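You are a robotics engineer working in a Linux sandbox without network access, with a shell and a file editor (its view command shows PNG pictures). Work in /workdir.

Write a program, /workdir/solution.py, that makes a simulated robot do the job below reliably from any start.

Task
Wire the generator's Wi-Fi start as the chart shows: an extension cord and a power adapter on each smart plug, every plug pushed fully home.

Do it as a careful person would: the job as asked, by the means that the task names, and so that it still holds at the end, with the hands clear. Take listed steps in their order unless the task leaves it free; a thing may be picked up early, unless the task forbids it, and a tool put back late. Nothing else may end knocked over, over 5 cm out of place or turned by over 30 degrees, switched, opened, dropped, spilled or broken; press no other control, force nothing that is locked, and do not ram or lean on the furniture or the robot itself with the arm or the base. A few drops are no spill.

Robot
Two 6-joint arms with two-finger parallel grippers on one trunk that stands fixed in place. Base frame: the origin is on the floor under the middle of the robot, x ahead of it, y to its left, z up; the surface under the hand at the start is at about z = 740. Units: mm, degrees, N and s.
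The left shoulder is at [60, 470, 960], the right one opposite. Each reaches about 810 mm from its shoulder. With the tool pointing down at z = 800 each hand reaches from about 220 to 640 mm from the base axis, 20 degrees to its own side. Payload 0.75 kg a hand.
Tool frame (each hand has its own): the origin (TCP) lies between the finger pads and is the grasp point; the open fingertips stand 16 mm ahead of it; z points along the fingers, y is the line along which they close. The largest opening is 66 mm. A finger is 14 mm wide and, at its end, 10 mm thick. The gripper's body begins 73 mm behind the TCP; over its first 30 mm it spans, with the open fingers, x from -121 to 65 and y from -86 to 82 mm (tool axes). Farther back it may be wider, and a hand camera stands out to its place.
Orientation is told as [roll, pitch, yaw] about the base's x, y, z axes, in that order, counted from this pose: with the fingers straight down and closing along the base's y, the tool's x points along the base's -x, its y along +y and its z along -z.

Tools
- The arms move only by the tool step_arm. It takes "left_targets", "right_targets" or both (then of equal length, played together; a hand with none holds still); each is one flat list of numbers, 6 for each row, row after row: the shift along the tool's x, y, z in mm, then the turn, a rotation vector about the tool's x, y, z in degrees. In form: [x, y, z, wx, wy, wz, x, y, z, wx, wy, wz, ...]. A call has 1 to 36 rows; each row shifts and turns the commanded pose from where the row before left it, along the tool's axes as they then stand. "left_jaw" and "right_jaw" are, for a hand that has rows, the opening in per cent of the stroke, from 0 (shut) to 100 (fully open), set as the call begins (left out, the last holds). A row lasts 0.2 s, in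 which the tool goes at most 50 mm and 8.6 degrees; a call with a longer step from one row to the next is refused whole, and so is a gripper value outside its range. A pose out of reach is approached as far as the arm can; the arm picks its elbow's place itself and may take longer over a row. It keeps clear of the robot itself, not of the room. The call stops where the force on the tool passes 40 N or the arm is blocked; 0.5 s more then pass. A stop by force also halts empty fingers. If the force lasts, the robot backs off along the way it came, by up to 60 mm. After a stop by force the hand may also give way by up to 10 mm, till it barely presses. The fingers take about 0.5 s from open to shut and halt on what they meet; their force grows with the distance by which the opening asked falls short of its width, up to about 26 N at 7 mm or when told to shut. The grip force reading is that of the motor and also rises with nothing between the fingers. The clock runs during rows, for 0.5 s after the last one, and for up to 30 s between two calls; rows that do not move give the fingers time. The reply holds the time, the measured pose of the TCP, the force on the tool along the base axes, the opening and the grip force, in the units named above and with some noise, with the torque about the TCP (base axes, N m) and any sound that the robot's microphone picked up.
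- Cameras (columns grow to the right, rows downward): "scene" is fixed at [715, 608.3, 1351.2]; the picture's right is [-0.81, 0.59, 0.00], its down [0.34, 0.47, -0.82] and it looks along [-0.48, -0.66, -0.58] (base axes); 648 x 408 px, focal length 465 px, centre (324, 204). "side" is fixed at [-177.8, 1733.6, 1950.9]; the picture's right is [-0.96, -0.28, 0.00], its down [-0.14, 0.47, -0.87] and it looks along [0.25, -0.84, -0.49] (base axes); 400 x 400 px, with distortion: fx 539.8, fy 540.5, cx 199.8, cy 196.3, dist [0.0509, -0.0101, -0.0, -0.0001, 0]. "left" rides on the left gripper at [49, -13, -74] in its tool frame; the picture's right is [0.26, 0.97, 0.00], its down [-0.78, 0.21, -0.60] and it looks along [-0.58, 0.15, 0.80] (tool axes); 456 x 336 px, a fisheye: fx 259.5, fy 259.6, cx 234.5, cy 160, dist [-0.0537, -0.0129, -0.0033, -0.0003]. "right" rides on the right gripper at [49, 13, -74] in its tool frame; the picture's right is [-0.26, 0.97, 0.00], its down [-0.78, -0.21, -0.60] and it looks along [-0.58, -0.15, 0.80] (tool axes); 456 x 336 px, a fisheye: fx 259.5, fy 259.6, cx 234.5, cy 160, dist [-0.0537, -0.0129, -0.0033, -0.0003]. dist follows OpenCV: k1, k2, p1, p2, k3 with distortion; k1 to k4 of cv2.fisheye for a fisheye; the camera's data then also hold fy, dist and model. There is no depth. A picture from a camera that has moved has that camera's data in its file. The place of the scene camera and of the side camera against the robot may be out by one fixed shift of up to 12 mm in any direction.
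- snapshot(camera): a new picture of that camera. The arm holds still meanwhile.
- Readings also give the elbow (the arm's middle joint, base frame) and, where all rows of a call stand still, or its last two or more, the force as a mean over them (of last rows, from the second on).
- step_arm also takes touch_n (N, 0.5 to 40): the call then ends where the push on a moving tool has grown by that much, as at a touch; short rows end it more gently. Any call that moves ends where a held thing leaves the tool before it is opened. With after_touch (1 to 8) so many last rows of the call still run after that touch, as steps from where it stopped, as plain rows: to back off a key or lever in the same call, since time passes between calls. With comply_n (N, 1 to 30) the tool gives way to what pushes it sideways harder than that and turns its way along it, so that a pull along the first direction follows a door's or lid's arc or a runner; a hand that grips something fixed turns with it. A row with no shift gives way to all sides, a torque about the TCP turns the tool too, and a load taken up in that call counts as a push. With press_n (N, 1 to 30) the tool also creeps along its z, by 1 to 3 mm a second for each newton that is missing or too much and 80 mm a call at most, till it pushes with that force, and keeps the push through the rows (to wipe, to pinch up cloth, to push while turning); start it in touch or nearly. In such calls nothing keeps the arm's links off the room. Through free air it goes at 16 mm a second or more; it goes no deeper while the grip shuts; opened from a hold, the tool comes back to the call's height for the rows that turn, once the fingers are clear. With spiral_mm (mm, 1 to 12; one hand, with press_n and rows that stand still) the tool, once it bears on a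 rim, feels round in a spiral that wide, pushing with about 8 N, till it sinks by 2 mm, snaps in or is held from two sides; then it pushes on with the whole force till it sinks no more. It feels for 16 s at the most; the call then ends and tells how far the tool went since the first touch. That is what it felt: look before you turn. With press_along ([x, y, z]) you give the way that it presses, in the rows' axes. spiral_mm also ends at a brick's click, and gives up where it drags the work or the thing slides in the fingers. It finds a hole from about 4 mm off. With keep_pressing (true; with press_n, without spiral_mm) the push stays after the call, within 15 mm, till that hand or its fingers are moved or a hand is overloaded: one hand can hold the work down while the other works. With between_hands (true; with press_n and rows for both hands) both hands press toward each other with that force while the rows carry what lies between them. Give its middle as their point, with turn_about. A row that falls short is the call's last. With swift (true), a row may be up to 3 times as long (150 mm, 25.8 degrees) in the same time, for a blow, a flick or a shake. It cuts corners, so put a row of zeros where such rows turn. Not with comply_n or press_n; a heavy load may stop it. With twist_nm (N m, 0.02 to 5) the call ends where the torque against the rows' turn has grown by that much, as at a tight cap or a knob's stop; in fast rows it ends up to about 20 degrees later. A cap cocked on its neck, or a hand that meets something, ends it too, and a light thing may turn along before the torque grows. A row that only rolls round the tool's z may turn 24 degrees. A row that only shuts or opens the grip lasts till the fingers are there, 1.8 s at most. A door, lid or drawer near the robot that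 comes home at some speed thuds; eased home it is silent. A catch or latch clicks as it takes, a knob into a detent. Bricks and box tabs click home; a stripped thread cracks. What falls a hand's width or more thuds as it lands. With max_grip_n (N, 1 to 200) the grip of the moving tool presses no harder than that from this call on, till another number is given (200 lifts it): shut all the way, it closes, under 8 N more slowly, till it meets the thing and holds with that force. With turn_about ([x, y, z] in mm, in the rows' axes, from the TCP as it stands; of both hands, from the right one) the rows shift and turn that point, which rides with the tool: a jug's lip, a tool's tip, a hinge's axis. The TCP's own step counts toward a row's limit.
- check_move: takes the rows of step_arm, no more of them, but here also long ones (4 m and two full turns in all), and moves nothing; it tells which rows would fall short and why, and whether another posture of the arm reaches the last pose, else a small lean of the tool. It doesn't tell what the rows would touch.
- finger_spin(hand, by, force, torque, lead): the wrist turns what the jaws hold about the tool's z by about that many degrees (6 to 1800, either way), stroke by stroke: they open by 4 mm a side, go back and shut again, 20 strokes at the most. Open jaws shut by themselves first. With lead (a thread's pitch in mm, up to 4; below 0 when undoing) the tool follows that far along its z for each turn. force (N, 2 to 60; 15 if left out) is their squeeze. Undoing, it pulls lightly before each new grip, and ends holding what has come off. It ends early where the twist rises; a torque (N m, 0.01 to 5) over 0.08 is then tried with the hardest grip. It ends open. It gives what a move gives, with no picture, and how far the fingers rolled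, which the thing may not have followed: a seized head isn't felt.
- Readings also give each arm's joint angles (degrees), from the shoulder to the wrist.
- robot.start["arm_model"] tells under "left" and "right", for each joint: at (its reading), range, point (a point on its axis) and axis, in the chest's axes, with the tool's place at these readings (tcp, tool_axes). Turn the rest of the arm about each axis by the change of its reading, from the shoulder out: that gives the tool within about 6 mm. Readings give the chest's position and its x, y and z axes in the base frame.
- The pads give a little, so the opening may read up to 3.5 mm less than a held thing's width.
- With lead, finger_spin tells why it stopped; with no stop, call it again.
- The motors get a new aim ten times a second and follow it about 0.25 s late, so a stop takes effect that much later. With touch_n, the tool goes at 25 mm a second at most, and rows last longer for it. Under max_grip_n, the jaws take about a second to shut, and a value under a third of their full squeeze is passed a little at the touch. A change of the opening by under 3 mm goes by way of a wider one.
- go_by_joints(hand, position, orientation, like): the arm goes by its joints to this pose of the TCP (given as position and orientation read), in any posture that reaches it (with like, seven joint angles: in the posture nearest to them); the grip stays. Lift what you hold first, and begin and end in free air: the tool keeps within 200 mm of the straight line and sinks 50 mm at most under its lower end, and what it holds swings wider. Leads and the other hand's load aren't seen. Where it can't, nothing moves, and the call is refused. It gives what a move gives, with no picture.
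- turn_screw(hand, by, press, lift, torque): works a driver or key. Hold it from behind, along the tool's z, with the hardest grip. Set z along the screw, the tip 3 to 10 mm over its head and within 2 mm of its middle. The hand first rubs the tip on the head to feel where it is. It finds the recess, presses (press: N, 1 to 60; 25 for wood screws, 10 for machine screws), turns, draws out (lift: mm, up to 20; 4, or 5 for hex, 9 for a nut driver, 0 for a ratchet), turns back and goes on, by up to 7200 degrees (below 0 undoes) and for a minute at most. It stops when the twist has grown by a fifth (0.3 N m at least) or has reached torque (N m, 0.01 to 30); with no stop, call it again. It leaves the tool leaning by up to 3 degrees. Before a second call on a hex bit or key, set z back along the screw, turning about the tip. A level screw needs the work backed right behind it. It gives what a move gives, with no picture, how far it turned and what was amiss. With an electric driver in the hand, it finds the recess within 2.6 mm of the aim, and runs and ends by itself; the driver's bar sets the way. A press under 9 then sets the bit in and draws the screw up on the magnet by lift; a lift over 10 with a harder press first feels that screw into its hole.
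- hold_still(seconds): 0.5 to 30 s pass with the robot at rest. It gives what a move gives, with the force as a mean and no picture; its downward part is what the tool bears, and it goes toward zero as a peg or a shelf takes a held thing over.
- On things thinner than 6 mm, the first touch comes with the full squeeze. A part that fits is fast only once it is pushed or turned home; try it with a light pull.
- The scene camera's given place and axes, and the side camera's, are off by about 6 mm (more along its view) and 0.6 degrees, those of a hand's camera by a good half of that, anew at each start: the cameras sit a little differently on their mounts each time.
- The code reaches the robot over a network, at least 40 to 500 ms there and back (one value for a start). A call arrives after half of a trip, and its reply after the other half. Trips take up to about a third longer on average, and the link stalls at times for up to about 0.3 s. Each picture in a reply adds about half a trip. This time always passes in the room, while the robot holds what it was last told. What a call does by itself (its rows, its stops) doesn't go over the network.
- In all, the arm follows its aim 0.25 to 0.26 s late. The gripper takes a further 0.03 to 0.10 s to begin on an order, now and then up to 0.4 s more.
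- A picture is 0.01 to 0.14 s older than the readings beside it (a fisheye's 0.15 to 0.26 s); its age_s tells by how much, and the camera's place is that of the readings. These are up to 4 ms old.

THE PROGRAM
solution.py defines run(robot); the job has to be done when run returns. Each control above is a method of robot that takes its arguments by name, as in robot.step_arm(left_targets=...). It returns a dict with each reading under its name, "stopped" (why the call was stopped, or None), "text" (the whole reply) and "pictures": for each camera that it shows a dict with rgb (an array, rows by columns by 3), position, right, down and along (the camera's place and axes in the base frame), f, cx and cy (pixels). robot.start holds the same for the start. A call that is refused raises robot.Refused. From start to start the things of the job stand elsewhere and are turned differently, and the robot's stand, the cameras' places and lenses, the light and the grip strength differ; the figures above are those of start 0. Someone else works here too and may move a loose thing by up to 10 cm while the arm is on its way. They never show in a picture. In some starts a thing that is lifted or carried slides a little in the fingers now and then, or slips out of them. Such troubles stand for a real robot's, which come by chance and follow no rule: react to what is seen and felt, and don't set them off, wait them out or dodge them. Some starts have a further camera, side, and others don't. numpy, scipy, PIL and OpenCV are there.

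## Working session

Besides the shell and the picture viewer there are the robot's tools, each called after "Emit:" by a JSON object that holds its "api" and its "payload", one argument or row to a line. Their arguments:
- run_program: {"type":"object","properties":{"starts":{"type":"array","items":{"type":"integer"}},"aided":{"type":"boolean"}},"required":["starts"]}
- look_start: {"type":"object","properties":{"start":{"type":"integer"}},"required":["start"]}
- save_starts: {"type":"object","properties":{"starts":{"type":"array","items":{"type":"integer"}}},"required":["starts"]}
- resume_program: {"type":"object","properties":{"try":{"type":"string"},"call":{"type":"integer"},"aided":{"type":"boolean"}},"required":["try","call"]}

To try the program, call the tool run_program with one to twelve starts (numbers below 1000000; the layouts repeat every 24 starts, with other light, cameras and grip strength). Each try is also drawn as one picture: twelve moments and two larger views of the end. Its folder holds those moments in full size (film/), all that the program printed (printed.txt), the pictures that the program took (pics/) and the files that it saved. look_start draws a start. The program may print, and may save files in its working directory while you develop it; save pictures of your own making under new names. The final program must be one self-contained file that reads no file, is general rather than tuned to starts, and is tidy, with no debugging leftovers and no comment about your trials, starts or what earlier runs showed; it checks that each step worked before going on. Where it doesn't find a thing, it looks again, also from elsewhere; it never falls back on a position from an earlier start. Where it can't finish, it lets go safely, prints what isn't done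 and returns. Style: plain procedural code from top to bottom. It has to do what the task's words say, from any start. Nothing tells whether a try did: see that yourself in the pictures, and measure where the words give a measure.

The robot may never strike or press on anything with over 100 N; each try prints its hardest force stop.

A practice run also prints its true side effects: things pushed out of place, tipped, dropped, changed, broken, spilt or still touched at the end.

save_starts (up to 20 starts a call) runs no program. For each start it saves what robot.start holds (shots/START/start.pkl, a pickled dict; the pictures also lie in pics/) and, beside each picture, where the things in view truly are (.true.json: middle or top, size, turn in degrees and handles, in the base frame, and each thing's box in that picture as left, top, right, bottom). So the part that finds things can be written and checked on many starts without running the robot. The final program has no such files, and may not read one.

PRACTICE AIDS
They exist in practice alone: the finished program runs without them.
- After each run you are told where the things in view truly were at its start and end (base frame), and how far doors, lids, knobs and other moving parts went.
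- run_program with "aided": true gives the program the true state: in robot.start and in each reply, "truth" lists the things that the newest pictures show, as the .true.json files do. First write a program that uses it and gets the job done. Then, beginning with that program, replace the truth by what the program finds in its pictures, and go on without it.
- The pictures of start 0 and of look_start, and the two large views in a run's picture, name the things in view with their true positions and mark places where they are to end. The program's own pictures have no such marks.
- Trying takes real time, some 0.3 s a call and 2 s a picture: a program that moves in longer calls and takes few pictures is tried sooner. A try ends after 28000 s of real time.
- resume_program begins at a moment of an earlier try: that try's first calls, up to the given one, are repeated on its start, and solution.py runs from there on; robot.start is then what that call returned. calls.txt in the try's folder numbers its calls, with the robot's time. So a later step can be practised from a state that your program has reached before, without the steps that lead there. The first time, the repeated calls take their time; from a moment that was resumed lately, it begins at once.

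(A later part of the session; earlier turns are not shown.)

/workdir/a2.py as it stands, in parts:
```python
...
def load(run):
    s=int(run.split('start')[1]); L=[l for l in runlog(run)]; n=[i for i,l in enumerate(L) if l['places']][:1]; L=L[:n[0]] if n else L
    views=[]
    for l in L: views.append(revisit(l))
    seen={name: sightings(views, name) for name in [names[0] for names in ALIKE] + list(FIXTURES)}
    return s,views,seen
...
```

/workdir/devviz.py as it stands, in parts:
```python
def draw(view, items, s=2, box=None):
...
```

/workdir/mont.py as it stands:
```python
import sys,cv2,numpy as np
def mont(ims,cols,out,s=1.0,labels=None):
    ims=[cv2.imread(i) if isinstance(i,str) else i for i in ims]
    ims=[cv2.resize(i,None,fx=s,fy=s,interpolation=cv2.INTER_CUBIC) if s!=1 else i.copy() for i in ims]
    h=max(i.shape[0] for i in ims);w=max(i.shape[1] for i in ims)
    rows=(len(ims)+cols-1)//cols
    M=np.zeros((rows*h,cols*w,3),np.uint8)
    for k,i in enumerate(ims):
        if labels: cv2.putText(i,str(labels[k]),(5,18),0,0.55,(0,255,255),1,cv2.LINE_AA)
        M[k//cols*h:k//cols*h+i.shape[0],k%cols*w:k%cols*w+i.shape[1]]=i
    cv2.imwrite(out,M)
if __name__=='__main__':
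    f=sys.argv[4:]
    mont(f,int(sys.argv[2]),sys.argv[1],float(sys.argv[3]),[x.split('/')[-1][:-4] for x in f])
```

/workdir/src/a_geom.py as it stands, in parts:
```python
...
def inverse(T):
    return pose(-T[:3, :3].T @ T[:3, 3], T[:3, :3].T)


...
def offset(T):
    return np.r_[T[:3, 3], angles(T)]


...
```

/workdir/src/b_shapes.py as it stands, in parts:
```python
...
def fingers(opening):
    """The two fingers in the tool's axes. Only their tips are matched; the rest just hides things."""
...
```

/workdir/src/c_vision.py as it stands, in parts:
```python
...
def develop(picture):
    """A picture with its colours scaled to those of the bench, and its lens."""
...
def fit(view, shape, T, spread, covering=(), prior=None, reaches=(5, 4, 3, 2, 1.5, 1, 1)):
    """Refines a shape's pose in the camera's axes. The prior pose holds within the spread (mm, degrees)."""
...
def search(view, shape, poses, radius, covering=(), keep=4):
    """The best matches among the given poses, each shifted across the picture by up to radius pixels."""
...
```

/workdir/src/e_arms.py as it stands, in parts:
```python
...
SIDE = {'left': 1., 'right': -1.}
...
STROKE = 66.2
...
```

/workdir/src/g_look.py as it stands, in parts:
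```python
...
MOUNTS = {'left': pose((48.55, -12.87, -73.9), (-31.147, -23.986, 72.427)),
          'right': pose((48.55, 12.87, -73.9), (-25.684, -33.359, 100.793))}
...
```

```bash
cd /workdir && ls runs/038_start106 | head; sed -n '22,32p' runs/038_start106/calls.txt | cut -c1-400; for r in 036 037 038; do for d in runs/${r}_start*; do echo -n "$(basename $d): "; grep -A8 "take right ST.* barrel.*True" $d/trace.txt | grep -c xxxx >/dev/null; awk '/take right ST.* barrel.*True/{f=1} f&&/before shutting/{sub(/.*base\)/,""); m=$0} f&&/pads/{sub(/.*pads/,""); print m, $0; f=0}' $d/trace.txt | sed 's/  */ /g' | tr '\n' '|'; echo; done; done | cut -c1-330
```

```text
calls.txt
film
film.png
log.pkl
pics
printed.txt
solution.py
trace.txt
22 66.2 s snapshot
23 69.2 s step_arm
24 69.4 s snapshot
25 71.2 s step_arm
26 72.8 s step_arm
27 74.6 s step_arm
28 76.2 s step_arm
29 76.3 s snapshot
30 82.6 s step_arm
31 82.7 s snapshot
32 84.3 s step_arm
036_start48:  [-0.5 -0.6 -0.5] F [-2.4 -0.5 1.3] [-16.3 -0. 4.6] lean 35| [ 0.7 -1.1 1.3] F [-1.6 -1.3 2.6] [-16.6 0. 5.7] lean 32|
036_start49:  [0.3 1.3 0.8] F [-1.2 -1.3 1.6] [-14.6 0. 5.2] lean 32| [-0.2 1.3 -0. ] F [-4.4 0.2 0.7] [-14.5 -0.1 3.6] lean 36|
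036_start50:  [ 0.1 0.9 -0.6] F [-2.9 0. 2.2] [-15.3 -0. 3.9] lean 35| [0.9 3. 1.9] F [-2.9 -0.5 3.4] [-12.8 -0.3 6.6] lean 35|
036_start51:  [ 1. -0.6 -0.3] F [-2.3 -0.4 1.5] [-16.6 0.2 4.7] lean 35| [1.1 0.3 1.3] F [-2.5 -1.1 2. ] [-14.8 0. 6.3] lean 35|
036_start52:  [ 0.3 0.5 -0.7] F [-1.9 0.4 2.4] [-15.3 -0.2 5. ] lean 35| [2.8 0.7 2. ] F [-0.2 0.3 0.9] [-13.9 -0.3 6.9] lean 35|
036_start53:  [ 1.5 -0.3 0.1] F [-0.9 -0.4 1.8] [-16.3 -0.1 4.9] lean 35| [0.9 0.5 0.1] F [-3.1 -1.4 2.6] [-15.8 0. 4.8] lean 35|
036_start54:  [0.6 0.9 0.4] F [-2.7 -0.1 2. ] [-14.7 0.1 5. ] lean 35| [-1.2 1. -0.4] F [-3.7 -2.3 1.2] [-14.6 -0.1 4.1] lean 35|
036_start56:  [ 0. -0.3 -0.3] F [-3.2 -1.5 2.8] [-16.7 -0.1 4.5] lean 35| [ 1.5 -0.4 2.4] F [-1.1 -1.3 3.7] [-15.2 0. 6.6] lean 35|
036_start57:  [-0.5 -0.4 -0.5] F [-2.8 0.1 3. ] [-16.7 -0. 4.3] lean 35| [0.9 0.3 0.4] F [-2.4 -1.2 3.4] [-14.8 -0.1 4.2] lean 29|
037_start58:  [0.1 1.2 0.6] F [-1.8 -0.7 1. ] [-14.8 0.1 4.5] lean 35| [ 0.5 -2.1 -1. ] F [-2. -1.7 2.2] [-17.8 0.1 3.2] lean 35|
037_start60:  [0.5 2. 0.1] F [-1.5 -0.6 2. ] [-13.5 -0.4 5.4] lean 35| [0.9 2.5 2.2] F [-0.9 -1.2 1.5] [-14.3 0. 6.6] lean 35|
037_start61:  [ 0.6 -0.5 0.4] F [-1.9 -1.8 2.4] [-16.8 -0. 4.1] lean 35| [1.2 0.3 1.9] F [-4.7 -1.5 3.5] [-17.8 0. 7. ] lean 35|
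037_start62:  [0.5 1. 0.3] F [-1.9 -0.6 1.7] [-14.7 -0.2 6.2] lean 35| [-0.7 2.3 -1.2] F [-3.9 -2.6 1.5] [-13.6 -0.3 4.9] lean 35|
037_start63:  [1.4 0.4 0.5] F [-2.6 -0.9 1.8] [-15.4 -0. 3.7] lean 35| [0.2 1. 1.9] F [ 0.1 -0.8 2.2] [-15. 0. 5.5] lean 32|
037_start64:  [-0. -0.3 0.5] F [-0.5 -1.1 4. ] [-15.6 -0. 4.1] lean 29| [1.1 0.8 2. ] F [-4.4 -1.3 2.6] [-15.9 -0. 4.8] lean 33|
037_start79:  [-0.1 -1.9 0.3] F [-1.9 0.7 2.1] [-17.3 0.1 4.8] lean 35| [0.8 0. 1.4] F [-3.5 -1.3 2.1] [-14.9 0.2 6. ] lean 35|
037_start81:  [ 0.1 0.3 -0.4] F [-2.1 0.2 1.9] [-15.5 -0.1 4.8] lean 35| [-1.7 0.2 -0.8] F [-6.6 -3. 1.1] [-14.8 -0.4 5.3] lean 32|
037_start83:  [-0.8 -1.2 -0.4] F [-4.5 -1.9 1. ] [-14.9 0. 4.8] lean 30| [1.7 0.7 1. ] F [-0.7 -0.3 1.2] [-16.7 0.1 5.7] lean 30| [-1.4 2.7 -0.2] F [-3.2 1.1 1.5] [-13.2 -0. 4. ] lean 35|
038_start103:  [1.4 2.1 1.6] F [-1.5 0.2 2.5] [-13.2 -0.2 7.2] lean 35| [1.1 0. 0.5] F [-2.9 0.1 4.3] [-15.7 -0.2 6.5] lean 35|
038_start105:  [-0.4 -0.1 0.3] F [-2.2 -0.2 2.2] [-15.8 -0.1 5.7] lean 35| [ 0.9 -1.1 0.4] F [-1.8 -1.5 1.9] [-16.7 -0.1 4.8] lean 35|
038_start106:  [1.4 0.4 3.4] F [0.6 0. 0.1] [-15.3 -2.3 9.4] lean 35| [-0.9 -1.6 3.8] F [-0.5 -0.9 1.3] [-13.4 -2. 7.7] lean 32| [-0.1 -0.1 1.1] F [-1. -0.9 1.2] [-16.5 -2.2 1.7] lean 35| [-0.4 -1.1 1.8] F [-5.7 -1.7 8.9] [-14.9 -2.3 9.4] lean 35|
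038_start111:  [-0.6 -0.1 -0.5] F [-3.7 -2. 2.5] [-15.8 -0. 3.9] lean 35| [0.6 0.4 0.2] F [-1.1 -0.9 1.6] [-14.9 0. 4.4] lean 32|
038_start112:  [1.3 0.8 1.2] F [-1. -1.1 2. ] [-15. -0. 5.1] lean 32| [ 1.4 -0.7 0.6] F [-1.1 -0.8 2.6] [-15.2 0.2 4.4] lean 35|
038_start116:  [-0.4 0.8 -0.3] F [-2.3 -2. 1.5] [-15.1 0.1 4.7] lean 35| [0.3 0.6 0.4] F [-2.5 -0.7 0.8] [-14.6 -0. 4.9] lean 30|
038_start117:  [0. 2.3 0.6] F [-2. 0. 2.3] [-13.6 -0.2 6.5] lean 39| [ 0.3 -0.4 0.5] F [-2.5 -1.8 2.2] [-14.1 -0. 5.7] lean 35|
038_start119:  [ 0.8 0.1 -0. ] F [-2.3 -1.7 2.2] [-16.1 0. 5.1] lean 35| [ 0.8 -0.8 -0.1] F [-2.6 -1.6 1.9] [-17.6 0.2 4.1] lean 35| [-0.2 0. 1.4] F [-3.8 -4.2 2.9] [-15.6 0.2 5.9] lean 32| [ 0.1 -1.4 0.7] F [-3.8 -2.3 3.6] [-14.9 0.1 5.8] lean 35|
038_start98:  [-0.8 -0.8 0.6] F [-2.9 0.7 3.1] [-16.6 0.1 5. ] lean 35| [ 1.3 -0.2 0.9] F [-5.4 -1. 2.6] [-15.6 0.1 4.4] lean 35|
```

```bash
cd /workdir && cat src/c_vision.py src/d_detect.py; cat off.py | head -60; ls runs/038_start106/pics | head -5
```

```text
# ---------------------------------------------------------------- pictures

# Mixes of red, green and blue that are higher inside a material than around it.
MIXES = {'orange': (.6, 0, -.6), 'red': (.8, -.8, 0), 'green': (-.6, 1.2, -.6), 'moss': (-.3, .9, -1.1),
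         'black': (-.15, -.15, -.5), 'white': (1.2, 0, -.6), 'bright': (.5, .5, 0), 'hole': (-.4, -.4, 0)}
BENCH_COLOUR = np.array([.8, 1., 1.21])


def develop(picture):
    """A picture with its colours scaled to those of the bench, and its lens."""
    rgb = np.asarray(picture['rgb'], np.float32)
    r, g, b = cv2.split(rgb + 6)
    bench = (b > 1.25 * r) & (g > 1.08 * r) & (b > 1.03 * g) & (g > 50)
    level = np.median(rgb[bench], axis=0) if bench.mean() > .02 else BENCH_COLOUR * 130
    gain = BENCH_COLOUR / level
    if level[2] > 235:
        gain[:] = gain[1]
    return {'rgb': rgb * gain.astype(np.float32), 'maps': {},
            'f': np.array([picture['f'], picture['fy']]), 'centre': np.array([picture['cx'], picture['cy']]),
            'dist': np.array(picture['dist'], float), 'blank': cv2.dilate(blank_corners(rgb), np.ones((9, 9)))}


def blank_corners(rgb):
    """Where the picture ends: its rim and the corners outside the lens's circle."""
    rows, cols = np.indices(rgb.shape[:2])
    blank = np.hypot(rows - rgb.shape[0] / 2, cols - rgb.shape[1] / 2) > 246
    blank[[0, -1]] = blank[:, [0, -1]] = True
    return blank.astype(np.uint8)


def mix_map(view, mix, blur=.6):
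    if (mix, blur) not in view['maps']:
        view['maps'][mix, blur] = cv2.GaussianBlur(view['rgb'] @ np.float32(MIXES[mix]), (0, 0), blur)
    return view['maps'][mix, blur]


def sample(image, pixels):
    flat = np.float32(pixels).reshape(-1, 2)
    count = len(flat)
    flat = np.resize(flat, (count // 256 + 1, 256, 2))
    values = cv2.remap(image, flat, None, cv2.INTER_LINEAR, borderMode=cv2.BORDER_REPLICATE)
    return values.reshape(-1, *image.shape[2:])[:count].reshape(*pixels.shape[:-1], *image.shape[2:])


def project(view, points):
    """Pixels of points given in the camera's axes."""
    across = np.hypot(points[..., 0], points[..., 1]) + 1e-9
    angle = np.minimum(np.arctan2(across, points[..., 2]), 1.45)
    bent = angle * np.polyval(np.r_[view['dist'][::-1], 1], angle ** 2)
    return points[..., :2] * (bent / across)[..., None] * view['f'] + view['centre']


def rays(view, pixels):
    flat = (np.asarray(pixels, float) - view['centre']) / view['f']
    bent = np.hypot(flat[..., 0], flat[..., 1]) + 1e-9
    angle = bent
    for _ in range(8):
        angle = np.minimum(bent / np.polyval(np.r_[view['dist'][::-1], 1], angle ** 2), 1.45)
    return np.concatenate([flat * (np.sin(angle) / bent)[..., None], np.cos(angle)[..., None]], -1)


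def in_picture(view, pixels):
    return sample(view['blank'], pixels) == 0


# ---------------------------------------------------------------- fitting shapes to pictures

def rim(points):
    """Indices of the corners on the outline of a convex solid, and the planes through the lens that bound it."""
    flat = points[:, :2] / np.maximum(points[:, 2:], .1 * np.hypot(points[:, :1], points[:, 1:2]) + 1e-3)
    corners = cv2.convexHull(np.float32(flat), returnPoints=False)[:, 0]
    lines = np.c_[flat[corners], np.ones(len(corners))]
    planes = np.cross(lines, np.roll(lines, -1, 0))
    return corners, planes / (np.linalg.norm(planes, axis=1, keepdims=True) + 1e-12)


def covers(shape, T):
    """What a shape at T in the camera's axes hides."""
    solids = [carry(T, solid) for solid, _ in shape['solids']]
    return [rim(points)[1] for points in solids if points[:, 2].max() > 5]


def hidden(points, covering, margin):
    """Which points lie in the picture within the given outlines, widened by a margin in radians."""
    directions = points / np.linalg.norm(points, axis=-1, keepdims=True)
    result = np.zeros(points.shape[:-1], bool)
    for planes in covering:
        result |= (directions @ planes.T).min(-1) > -margin
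    return result


def outline(view, shape, T, covering=(), spacing=3.):
    """Points on the visible edges of a shape at T: in its own axes, in pixels, with the outward normal."""
    solids = [(solid, mix, *rim(carry(T, solid))) for solid, mix in shape['solids']]
    eye = inverse(T)[:3, 3]
    loops = [(solid[corners], mix, [s[3] for s in solids if s[0] is not solid])
             for solid, mix, corners, _ in solids if mix]
    for mark, mix in shape['marks']:
        facing = np.cross(mark, np.roll(mark, -1, 0)).sum(0)
        sight = eye - mark.mean(0)
        if facing @ sight > .25 * length(facing) * length(sight):
            loops.append((mark[::-1], mix, [s[3] for s in solids[1:]]))
    found = []
    for number, (loop, mix, others) in enumerate(loops):
        sides = np.roll(loop, -1, 0) - loop
        pixels = project(view, carry(T, loop))
        run = np.r_[0, np.cumsum(np.linalg.norm(np.roll(pixels, -1, 0) - pixels, axis=1) + 1e-6)]
        count = int(np.clip(run[-1] / spacing, 6, 300))
        place = np.interp((np.arange(count) + .5) * run[-1] / count, run, np.arange(len(run)))
        side = place.astype(int)
        points = loop[side] + sides[side] * (place - side)[:, None]
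        seen = carry(T, points)
        pixels = project(view, seen)
        along = project(view, carry(T, points + sides[side] * 1e-3)) - pixels
        normals = along[:, ::-1] * [1, -1] / (np.linalg.norm(along, axis=1, keepdims=True) + 1e-12)
        own = ~hidden(seen, others, .004)
        shown = in_picture(view, pixels) & ~hidden(seen, covering, .012) & (seen[:, 2] > 10)
        found.append((points[own], pixels[own], normals[own], np.full(own.sum(), mix), shown[own],
                      np.full(own.sum(), number)))
    points, pixels, normals, mixes, shown, numbers = (np.concatenate(part) for part in zip(*found))
    return {'points': points[shown], 'pixels': pixels[shown], 'normals': normals[shown], 'mixes': mixes[shown],
            'loops': numbers[shown], 'share': shown.sum() / max(len(shown), 1)}


def find_edges(view, edge, reach):
    """For each outline point, how far outward the picture's edge lies, and how clear it is (0 to 1)."""
    shifts = np.arange(-2 * reach - 1.5, 2 * reach + 1.6, .5)
    lines = edge['pixels'][:, None] + edge['normals'][:, None] * shifts[:, None]
    profile = np.zeros(lines.shape[:2], np.float32)
    for mix in set(edge['mixes']):
        chosen = edge['mixes'] == mix
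        profile[chosen] = sample(mix_map(view, mix), lines[chosen])
    drop = profile[:, :-3] - profile[:, 3:]
    shifts = (shifts[:-3] + shifts[3:]) / 2
    before, middle, after = drop[:, :-2], drop[:, 1:-1], drop[:, 2:]
    merit = np.where((middle >= before) & (middle > after), np.clip(middle, 0, .3), 0)
    best = np.argmax(merit * np.exp(-.5 * (shifts[1:-1] / reach) ** 2), axis=1)
    row = np.arange(len(best))
    a, b, c = before[row, best], middle[row, best], after[row, best]
    fine = np.clip(.25 * (c - a) / np.maximum(2 * b - a - c, 1e-6), -.25, .25)
    return shifts[1:-1][best] + fine, np.clip((merit[row, best] - .02) / .1, 0, 1)


def edge_equations(view, shape, T, covering, reach):
    """Normal equations for a step of the shape in its own axes, and how well its outline matches."""
    edge = outline(view, shape, T, covering)
    if len(edge['points']) < 8:
        return np.zeros((6, 6)), np.zeros(6), 0., 0.
    miss, clear = find_edges(view, edge, reach)
    seen = carry(T, edge['points'])
    slope = np.stack([np.sum((project(view, seen + .01 * T[:3, i]) - edge['pixels']) * edge['normals'], 1)
                      for i in range(3)], 1) / .01
    J = np.c_[slope, np.radians(np.cross(edge['points'], slope))]
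    weight = clear / (1 + (miss / (.6 * reach)) ** 2) ** 2 / (.7 + .35 * reach) ** 2
    match = np.mean(clear * np.exp(-.5 * miss ** 2))
    return (J.T * weight) @ J, (J.T * weight) @ miss, match, edge['share']


def fit(view, shape, T, spread, covering=(), prior=None, reaches=(5, 4, 3, 2, 1.5, 1, 1)):
    """Refines a shape's pose in the camera's axes. The prior pose holds within the spread (mm, degrees)."""
    prior = T if prior is None else prior
    stiffness = np.diag(1 / np.square(np.array(spread, float)))
    for reach in reaches:
        H, g, match, share = edge_equations(view, shape, T, covering, reach)
        T = T @ step(np.linalg.solve(H + stiffness, g + stiffness @ offset(inverse(T) @ prior)))
    return {'T': T, 'match': match, 'share': share, 'H': H}


def search(view, shape, poses, radius, covering=(), keep=4):
    """The best matches among the given poses, each shifted across the picture by up to radius pixels."""
    stride = 2 if radius < 40 else 3
    grid = np.arange(-(radius // stride), radius // stride + 1, dtype=int) * stride
    shifts = np.stack(np.meshgrid(grid, grid), -1).reshape(-1, 2)
    shifts = shifts[np.hypot(*shifts.T) <= radius]
    pad = int(radius) + 2
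    width = view['blank'].shape[1] + 2 * pad
    slopes, results = {}, []
    for T in poses:
        edge = outline(view, shape, T, covering, spacing=5.)
        if len(edge['points']) < 8:
            continue
        index = (np.round(edge['pixels']).astype(int) + pad) @ [1, width]
        total = 0
        for mix in set(edge['mixes']):
            if mix not in slopes:
                smooth = mix_map(view, mix, 1.5)
                slopes[mix] = [np.pad(np.gradient(smooth, axis=axis) * (view['blank'] == 0), pad).ravel()
                               for axis in (1, 0)]
            chosen = edge['mixes'] == mix
            where = index[chosen, None] + shifts @ [1, width]
            dx, dy = slopes[mix][0][where], slopes[mix][1][where]
            nx, ny = np.float32(edge['normals'][chosen].T[..., None])
            drop = -(dx * nx + dy * ny) - .7 * np.abs(dx * ny - dy * nx)
            total = total + np.clip(drop / .05, 0, 1).sum(0)
        best = np.argmax(total)
        middle = carry(T, edge['points'].mean(0))
        moved = rays(view, project(view, middle) + shifts[best]) * length(middle)
        results.append((total[best] / (len(index) + 8), pose(moved - middle) @ T))
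    return [T for _, T in sorted(results, key=lambda result: -result[0])[:keep]]


def adjoint(T):
    """Turns a small step taken before T into the same step taken after it."""
    R = T[:3, :3].T
    return np.block([[R, R @ np.radians(np.cross(T[:3, 3], np.eye(3)))], [np.zeros((3, 3)), R]])


def fit_pair(views, shapes, poses, priors, spreads):
    """Fits two shapes in one or two views. The poses are the second shape in the first one's axes, the first shape
    in the first view and, with two views, the second shape in the second view."""
    stiffness = np.diag(1 / np.square(np.ravel(spreads).astype(float)))
    for reach in (8, 6, 4, 3, 2, 1.5, 1, 1):
        H = stiffness.copy()
        g = stiffness @ np.concatenate([offset(inverse(T) @ prior) for T, prior in zip(poses, priors)])
        matches = []
        for k, view in enumerate(views):
            across = inverse(poses[0]) if k else poses[0]
            own, other = np.zeros((2, 6, len(H)))
            own[:, 6 * k + 6:6 * k + 12] = np.eye(6)
            other[:, 6 * k + 6:6 * k + 12] = adjoint(across)
            other[:, :6] = -adjoint(across) if k else np.eye(6)
            sightings = [(shapes[k], poses[k + 1], own), (shapes[1 - k], poses[k + 1] @ across, other)]
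            for (shape, T, J), beside in zip(sightings, sightings[::-1]):
                in_front = len(views) == 1 and shape is shapes[0]
                covering = view['covering'] + ([] if in_front else covers(*beside[:2]))
                h, pull, match, _ = edge_equations(view, shape, T, covering, reach)
                H += J.T @ h @ J
                g += J.T @ pull
                matches.append(match)
        poses = [T @ step(change) for T, change in zip(poses, np.linalg.solve(H, g).reshape(-1, 6))]
    return poses, matches


# ---------------------------------------------------------------- finding shapes on the bench

BENCH = 740.
CELL = 3.
GRID = np.stack(np.meshgrid(np.arange(150, 801, CELL), np.arange(-600, 541, CELL), indexing='ij'), -1)


def materials(view):
    """For each material, where the picture shows it."""
    if 'materials' not in view:
        r, g, b = cv2.split(np.log(cv2.GaussianBlur(view['rgb'], (0, 0), .6) + .05))
        warm, sunny, light = r - g, g - b, (r + g + b) / 3
        greenish = (sunny - warm > .22) & (warm < -.08) & (sunny > .02)
        plain = (abs(warm) < .16) & (abs(sunny) < .2) & (warm + sunny > -.24)
        view['materials'] = {
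            'orange': (warm > .1) & (sunny > .25), 'red': (warm > .22) & (sunny < .25),
            'green': greenish & (g > -.1), 'white': plain & (light > .15),
            'moss': (sunny - warm > .13) & (warm < -.07) & (sunny > .02) & (g < .35),
            'black': (light < -.75) & ~greenish | plain & (light < .25),
            'card': (abs(warm - .03) < .1) & (abs(sunny - .12) < .17) & (light > -.15),
            'bench': (warm + sunny < -.24) & (sunny < -.05) & (light > -.75)}
    return view['materials']


def plan_view(view, material, height):
    """A map of the plane at this height: 1 where it shows the material, -1 where not, 0 where it is out of sight."""
    if height not in view['maps']:
        seen = carry(inverse(view['camera']), np.dstack([GRID, np.full(GRID.shape[:2], BENCH + height)]))
        pixels = project(view, seen)
        view['maps'][height] = pixels, (sample(view['masked'], pixels) == 0) & (seen[..., 2] > 30)
    pixels, shown = view['maps'][height]
    return np.int8(shown) * (2 * np.int8(sample(np.uint8(materials(view)[material]), pixels)) - 1)


def tally(view, shape, yaws):
    """How well the shape's spots agree with the picture, from -1 to 1, for each yaw and cell of the grid."""
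    pad = int(max(length(point) for point, _, _ in shape['spots']) / CELL) + 2
    planes = {key: np.pad(plan_view(view, key[0], key[1] + shape['rest']), pad)
              for key in {(material, point[2]) for point, material, _ in shape['spots']}}
    scores = np.zeros((len(yaws), *GRID.shape[:2]), np.int8)
    for score, yaw in zip(scores, yaws):
        R = turn((0, 0, yaw))
        for point, material, sign in shape['spots']:
            i, j = np.round((R @ point)[:2] / CELL).astype(int) + pad
            score += sign * planes[material, point[2]][i:i + score.shape[0], j:j + score.shape[1]]
    return scores / np.float32(len(shape['spots']))


def candidates(view, shape, count):
    """Poses in which the shape may lie, by its colours."""
    yaws = np.arange(0, 360, 10)
    scores = tally(view, shape, yaws)
    for _ in range(count):
        k, i, j = np.unravel_index(np.argmax(scores), scores.shape)
        if scores[k, i, j] < .4:
            return
        yield pose((*GRID[i, j], BENCH + shape['rest']), (0, 0, yaws[k]))
        scores[np.arange(k - 4, k + 5) % len(yaws), max(i - 7, 0):i + 8, max(j - 7, 0):j + 8] = 0


def colour_share(view, shape, T, sign=1):
    """The share of the shape's visible spots of this sign that agree with the picture."""
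    chosen = [spot for spot in shape['spots'] if spot[2] == sign and spot[1] != 'bench']
    pixels = project(view, carry(T, np.reshape([point for point, _, _ in chosen], (-1, 3))))
    cols, rows = np.clip(np.round(pixels).astype(int), 0, np.subtract(view['masked'].shape[::-1], 1)).T
    agree = [materials(view)[material][row, col] == (sign > 0)
             for (_, material, _), row, col in zip(chosen, rows, cols) if not view['masked'][row, col]]
    return np.mean(agree) if agree else float(sign < 0)


def refine(view, shape, guess, radius, spread, turns=((0, 0, 0),), covering=()):
    """The best fit of a shape near a guess in the base frame, searched within a radius in pixels."""
    start = inverse(view['camera']) @ guess
    covering = view['covering'] + list(covering)
    poses = [start @ pose(rotation=vector) for vector in turns]
    if radius:
        poses = search(view, shape, poses, radius, covering, keep=2)
    fits = [fit(view, shape, T, spread, covering) for T in poses]
    best = max(fits, key=lambda found: found['match'], default={'T': start, 'match': 0., 'share': 0.})
    return {**best, 'view': view}


def seen_pose(found):
    return found['view']['camera'] @ found['T']


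def grounded(shape, found):
    """A sighting's pose, slid along the line of sight toward the bench by as much as its distance may be wrong."""
    T = seen_pose(found)
    sight = middle(shape, T) - found['view']['camera'][:3, 3]
    height = middle(shape, T)[2] - BENCH - shape['rest']
    return pose(sight * np.clip(height / max(-sight[2], 1), -.04, .025)) @ T


def middle(shape, T):
    return carry(T, shape['solids'][0][0].mean(0) * (1, 1, 0))


def prong_match(found):
    """From -1 to 1: whether a pair of prongs shows in front of a cord's end."""
    covering = found['view']['covering'] + covers(SHAPES['green socket'], found['T'])
    match, share = edge_equations(found['view'], {'solids': BLADES, 'marks': []}, found['T'], covering, 1.)[2:]
    return np.clip((match - .3) * 4, -1, 1) * share


def mated(found):
    """Whether a cord's end has a smart plug on it."""
    T = seen_pose(found)
    front = inverse(found['view']['camera']) @ pose(T[:3, 3], (0, 0, heading(T) + 180))
    return any(colour_share(found['view'], SHAPES[colour + ' smart plug'], front) > .7 for colour in ('green', 'red'))


def detect(view, shape, round_shape, expected):
    """Fits of the shape where it is expected or its colours suggest it. A round shape may lie on its side or askew."""
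    turns = [(roll, 0, yaw) for yaw in (-8, 0, 8) for roll in ((0, 90) if round_shape else (0,))]
    spread = (12, 12, 12, 10, 6, 12) if round_shape else (12, 12, 12, 3, 3, 12)
    about_face = pose(middle(shape, np.eye(4)) * (2, 2, 0), (0, 0, 180))
    results = []
    for guess in [*expected, *candidates(view, shape, 5)]:
        found = refine(view, shape, guess, 8, spread, turns)
        if found['match'] > .45 and not round_shape:
            found = max(found, refine(view, shape, seen_pose(found) @ about_face, 0, spread), key=lambda f: f['match'])
        if found['match'] > .5 and found['share'] > .55 and colour_share(view, shape, found['T']) > .55:
            sight = seen_pose(found)[:3, 3] - view['camera'][:3, 3]
            steep = min(1, -sight[2] / length(sight) + .2)
            apart = min(1, colour_share(view, shape, found['T'], -1) + .25)
            results.append({**found, 'quality': found['match'] * found['share'] ** .5 * steep * apart})
    return results
import pickle,json,glob,time,sys,types
exec(''.join(open(f).read() for f in sorted(glob.glob(__import__('os').environ.get('SRC','/workdir/src')+'/*.py'))))
exec(open('/workdir/devviz.py').read())
from mont import mont
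np.set_printoptions(precision=2, suppress=True, linewidth=170)
NAME={'short orange cord socket':'orange socket','short orange cord plug':'orange plug','short green cord socket':'green socket','short green cord plug':'green plug','power adapter':'adapter','barrel plug':'barrel','green taped smart plug':'green smart plug','red taped smart plug':'red smart plug'}
def truth_pose(t):
    n=t['name']; c=np.array(t['centre'],float)
    if 'smart' in n: return pose(c,(0,0,t['yaw']-90))@pose((10.9,-5.1,0))
    d=10.5 if 'barrel' in n else 15.8 if 'adapter' in n else 25.8 if 'socket' in n else 18.2
    return pose(c,(0,0,t['yaw']+90))@pose((d,0,0))
def truths(s):
    TR={}
    for k in (s%24,s%24+24):
        for f in glob.glob(f'/workdir/shots/{k}/pics/*.true.json') if k==s or s>39 else []:
            for t in json.load(open(f))['things']: TR[t['name'],tuple(t['centre'])]=t
    return list(TR.values())
def fake(s):
    return begin(types.SimpleNamespace(start=pickle.load(open(f'/workdir/shots/{s}/start.pkl','rb'))))
def errors(s):
    out={}
    for n,W in PLACES.items():
        C=[truth_pose(t) for t in truths(s) if NAME.get(t['name'])==kind_of(n)]
        if C: T=min(C,key=lambda T:length(T[:3,3]-W[:3,3])); out[n]=np.r_[W[:3,3]-T[:3,3],wrap(heading(W)-heading(T))].round(1)
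    return out
def layouts(): return {**pickle.load(open('/workdir/lay0.pkl','rb')),**pickle.load(open('/workdir/lay1.pkl','rb'))}
def topview(P,sc=.42,extra=()):
    im=np.full((int(620*sc),int(1050*sc),3),235,np.uint8); px=lambda p:np.int32(np.c_[(500-p[:,1])*sc,(800-p[:,0])*sc])
    for n,T in P.items():
        col=(0,140,255) if 'orange' in n else (0,0,255) if 'red' in n else (0,140,0) if 'green' in n else (0,0,0) if ' ' in n else (150,150,150)
        for sol,m in SHAPES[kind_of(n)]['solids']: cv2.fillConvexPoly(im,cv2.convexHull(px(carry(T,sol))),col)
    for pts,col in extra:
        for p in px(pts): cv2.circle(im,tuple(p),1,col,-1)
    cv2.rectangle(im,(0,0),im.shape[1::-1],(0,0,0)); return im
def runlog(run):
    d=glob.glob('/workdir/runs/'+run)[0]; L=pickle.load(open(d+'/log.pkl','rb'))['log']
    F={h:sorted(glob.glob(f'{d}/pics/*_{h}.png'),key=lambda f:int(f.split('/')[-1].split('_')[0]))[L[0]['tag']!='begin' and glob.glob(f'{d}/pics/000_{h}.png')!=[]:] for h in SIDE}
    for l in L: l['file']=F[l['hand']].pop(0) if F[l['hand']] else None
    return L
def picture(l):
    p=json.load(open(l['file'][:-3]+'json')); p['rgb']=cv2.imread(l['file'])[...,::-1]; return p
def revisit(l,arms=True):
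    ROBOT['reply']=l['reply']
    if arms:
        ARMS.update(pickle.loads(pickle.dumps(l['arms']))); PLACES.clear(); PLACES.update(l['places']); SEATS.clear(); SEATS.update(l['seats'])
        for a in ARMS.values(): a['hold']=a['hold'] and Grasp(*a['hold'])
    return look(l['hand'],picture(l))
000_left.json
000_left.png
000_right.json
000_right.png
000_scene.json
```

```bash
cd /workdir && cat > s54.py <<'EOF'
exec(open('off.py').read())
# mounts over all runs
rows=[]
for d in sorted(glob.glob('runs/03[3-8]_start*')):
    try: L=pickle.load(open(d+'/log.pkl','rb'))['log']
    except Exception: continue
    a=L[-1]['arms']
    print(d[5:], *[offset(inverse(MOUNTS[h])@a[h]['mount']).round(1) for h in SIDE])
EOF
python3 s54.py; cat devviz.py | head -30; cat show.py
```

```text
def draw(view, items, s=2, box=None):
    im=np.clip(view['rgb'][...,::-1]*150,0,255)
    im=(255*(im/255)**.75).astype('uint8')
    im=cv2.resize(im,None,fx=s,fy=s,interpolation=cv2.INTER_CUBIC)
    allp=[]
    for it in items:
        shape,T=it[:2]; cov=it[2] if len(it)>2 else ()
        e=outline(view,shape,T,cov,spacing=2.5)
        if not len(e['pixels']): continue
        m,c=find_edges(view,e,1.)
        for p,mm,cc in zip(e['pixels'],m,c):
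            col=(0,255,255) if cc>.3 and abs(mm)<1 else (255,0,255)
            cv2.circle(im,tuple(np.round(((p+.5)*s-.5)*16).astype(int)),12,col,-1,cv2.LINE_AA,4)
        allp.append(e['pixels'])
    if box:
        p=np.vstack(allp) if allp else np.array([[228,100.]]); c=((p.min(0)+p.max(0))/2*s).astype(int)
        im=np.pad(im,((box,box),(box,box),(0,0)))[c[1]+box//2:c[1]+box//2+box,c[0]+box//2:c[0]+box//2+box].copy()
    return im
def campose(pic):
    R=np.array([pic['right'],pic['down'],pic['along']]).T
    u,_,vt=np.linalg.svd(R)
    return pose(pic['position'],u@vt)
def tcp(read,h):
    return pose(read[h+'_position'],Rotation.from_euler('xyz',read[h+'_orientation'],degrees=True).as_matrix()@np.diag([-1.,1,-1]))
import sys,pickle,glob,cv2,numpy as np
from mont import mont
# show.py RUN calls|tags [scale] [cols] [crop x0 y0 x1 y1]
d=glob.glob('/workdir/runs/'+sys.argv[1])[0]; L=pickle.load(open(d+'/log.pkl','rb'))['log']
sel=eval(sys.argv[2]); s=float(sys.argv[3]) if len(sys.argv)>3 else 1.
box=eval(sys.argv[4]) if len(sys.argv)>4 else (0,0,456,336); dots=len(sys.argv)<6
ims=[];lab=[]
F={h:sorted(glob.glob(f'{d}/pics/*_{h}.png'),key=lambda f:int(f.split('/')[-1].split('_')[0]))[L[0]['tag']!='begin' and glob.glob(f'{d}/pics/000_{h}.png')!=[]:] for h in ('left','right')}
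for l in L:
    f=[F[l['hand']].pop(0)] if F[l['hand']] else []
    if l['call'] in sel or l['tag'] in sel:
        if not f: continue
        im=(255*(cv2.imread(f[0])/255)**.8).astype('uint8'); im=cv2.resize(im,None,fx=s,fy=s,interpolation=cv2.INTER_CUBIC)
        for P,good in l['dots']*dots:
            for p,g in zip(P,good): cv2.circle(im,tuple(np.round(((p+.5)*s-.5)*16).astype(int)),10 if s<2 else 14,(0,255,255) if g else (255,0,255),-1,cv2.LINE_AA,4)
        x0,y0,x1,y1=[int(v*s) for v in box]; ims.append(im[y0:y1,x0:x1].copy()); lab.append(f"{l['call']} {l['hand'][0]} {l['tag']}")
mont(ims,min(len(ims),int(1850/ims[0].shape[1])),'/workdir/v/a.png',1,lab)Traceback (most recent call last):
  File "/workdir/s54.py", line 7, in <module>
    a=L[-1]['arms']
      ~^^^^
IndexError: list index out of range
```

```bash
cd /workdir && sed -i 's/    a=L\[-1\]/    if not L: continue\n    a=L[-1]/' s54.py && python3 s54.py
```

```text
036_start48 [ 2.1 -0.9  2.5  0.1  0.  -0.1] [ 1.8  4.3  0.2 -0.2  0.1  0. ]
036_start49 [ 4.9  1.9  5.9  0.1  0.2 -0.2] [ 1.  -0.3  0.8 -0.3  0.   0. ]
036_start50 [ 1.9 -1.   5.7  0.1  0.2  0.1] [ 1.6 -3.2 -1.4  0.1  0.1 -0.1]
036_start51 [ 0.3 -1.3  8.1 -0.1 -0.  -0.1] [ 0.1 -0.   9.1 -0.   0.   0.1]
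036_start52 [ 2.3  0.3 -0.5 -0.   0.  -0. ] [-0.   2.5 -1.7 -0.2  0.1 -0.1]
036_start53 [ 0.4 -2.   1.3  0.2 -0.   0.3] [-1.4 -0.3 -4.4  0.   0.  -0.1]
036_start54 [-1.2  2.3 -0.2 -0.   0.1 -0. ] [-1.4  1.3  0.7 -0.1  0.1 -0.1]
036_start56 [-0.5  2.2 -2.   0.3  0.1  0.1] [ 0.7 -1.6  2.2 -0.1  0.1 -0. ]
036_start57 [ 1.7  1.1  2.8  0.1  0.2 -0.1] [-0.8  0.4 -7.   0.   0.1  0. ]
037_start58 [ 1.3  4.4 -1.9 -0.1  0.  -0. ] [ 1.6  1.2  2.  -0.1  0.   0.4]
037_start60 [3.  0.6 6.7 0.  0.1 0. ] [ 1.8 -1.9  2.6 -0.1  0.1  0.1]
037_start61 [-3.3  0.9 -1.3  0.1  0.2 -0.2] [-2.2 -1.3 -4.4  0.1 -0.   0.4]
037_start62 [ 0.5  4.4 -4.2 -0.1  0.1  0.3] [ 3.7  4.2  7.3 -0.2  0.1 -0.2]
037_start63 [-0.3 -1.4 -2.1  0.1  0.1  0.1] [-1.6  2.7 -4.  -0.1  0.1 -0.1]
037_start64 [ 1.7 -1.8  2.3  0.   0.1 -0.1] [-1.1 -1.5  4.9 -0.1  0.1 -0.3]
037_start79 [ 1.3 -0.2 -0.5  0.1  0.  -0.2] [-2.5 -0.6 -6.6  0.   0.1  0. ]
037_start81 [ 4.4  1.4  3.8 -0.   0.1  0.3] [ 1.1 -1.1  0.5  0.1 -0.1 -0. ]
037_start83 [-0.6  2.3  7.1 -0.   0.1  0.1] [ 0.7 -1.3 -2.2  0.2  0.   0.1]
038_start103 [-0.2  2.7 -6.2  0.   0.1 -0.2] [ 2.7 -3.3  3.1 -0.1  0.  -0.1]
038_start105 [ 0.7 -1.6  5.3 -0.   0.  -0.3] [ 1.1 -0.7  5.1 -0.1 -0.  -0.1]
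038_start106 [-1.  -1.2  0.3  0.2  0.2  0. ] [-0.2 -3.5 -2.2 -0.2  0.2 -0.6]
038_start111 [ 2.9 -1.7  0.4  0.1  0.1  0.2] [-1.4 -4.3 -1.1  0.2 -0.  -0.3]
038_start112 [ 4.5  1.1  4.6 -0.   0.1  0.2] [ 1.9  0.2  7.7  0.1 -0.1 -0.1]
038_start116 [ 3.4 -3.1 -0.3  0.2  0.  -0.1] [ 3.4  1.6  4.3 -0.1 -0.   0.2]
038_start117 [ 0.3 -2.4 -7.8  0.1 -0.  -0.2] [1.1 1.  3.3 0.  0.1 0.2]
038_start119 [ 2.2 -1.2  2.3  0.1  0.   0.3] [-0.7  0.4  5.4  0.1  0.1 -0.1]
038_start98 [-1.7  0.7 -2.   0.   0.  -0.1] [2.1 0.5 2.9 0.1 0.1 0.2]
```

```bash
cd /workdir && cat > s55.py <<'EOF'
exec(open('off.py').read())
ims=[]
for run,h in (('038_start106','right'),('038_start106','left'),('038_start98','right')):
    p=json.load(open(f'runs/{run}/pics/000_{h}.json')); p['rgb']=cv2.imread(f'runs/{run}/pics/000_{h}.png')[...,::-1]
    view, shape, given = develop(p), fingers(STROKE), inverse(MOUNTS[h])
    fits = [fit(view, shape, T, (4, 4, 4, .3, .3, .3), prior=given) for T in [given] + search(view, shape, [given], 25)]
    for f in fits: print(run,h,round(f['match'],2),offset(inverse(MOUNTS[h])@inverse(f['T'])))
    ims.append(draw(view,[(shape,max(fits,key=lambda f:f['match'])['T'])],2))
mont(ims,2,'v/a.png',1,['a','b','c'])
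EOF
python3 s55.py
```

```text
038_start106 right 0.28 [-1.57 -2.02  3.82  0.    0.03  0.18]
038_start106 right 0.71 [-0.22 -3.53 -2.19 -0.19  0.2  -0.62]
038_start106 left 0.97 [-1.02 -1.2   0.29  0.19  0.2   0.03]
038_start106 left 0.97 [-1.02 -1.2   0.28  0.19  0.2   0.03]
038_start98 right 0.94 [2.11 0.52 2.85 0.07 0.11 0.18]
038_start98 right 0.94 [2.1  0.53 2.85 0.07 0.12 0.18]
```

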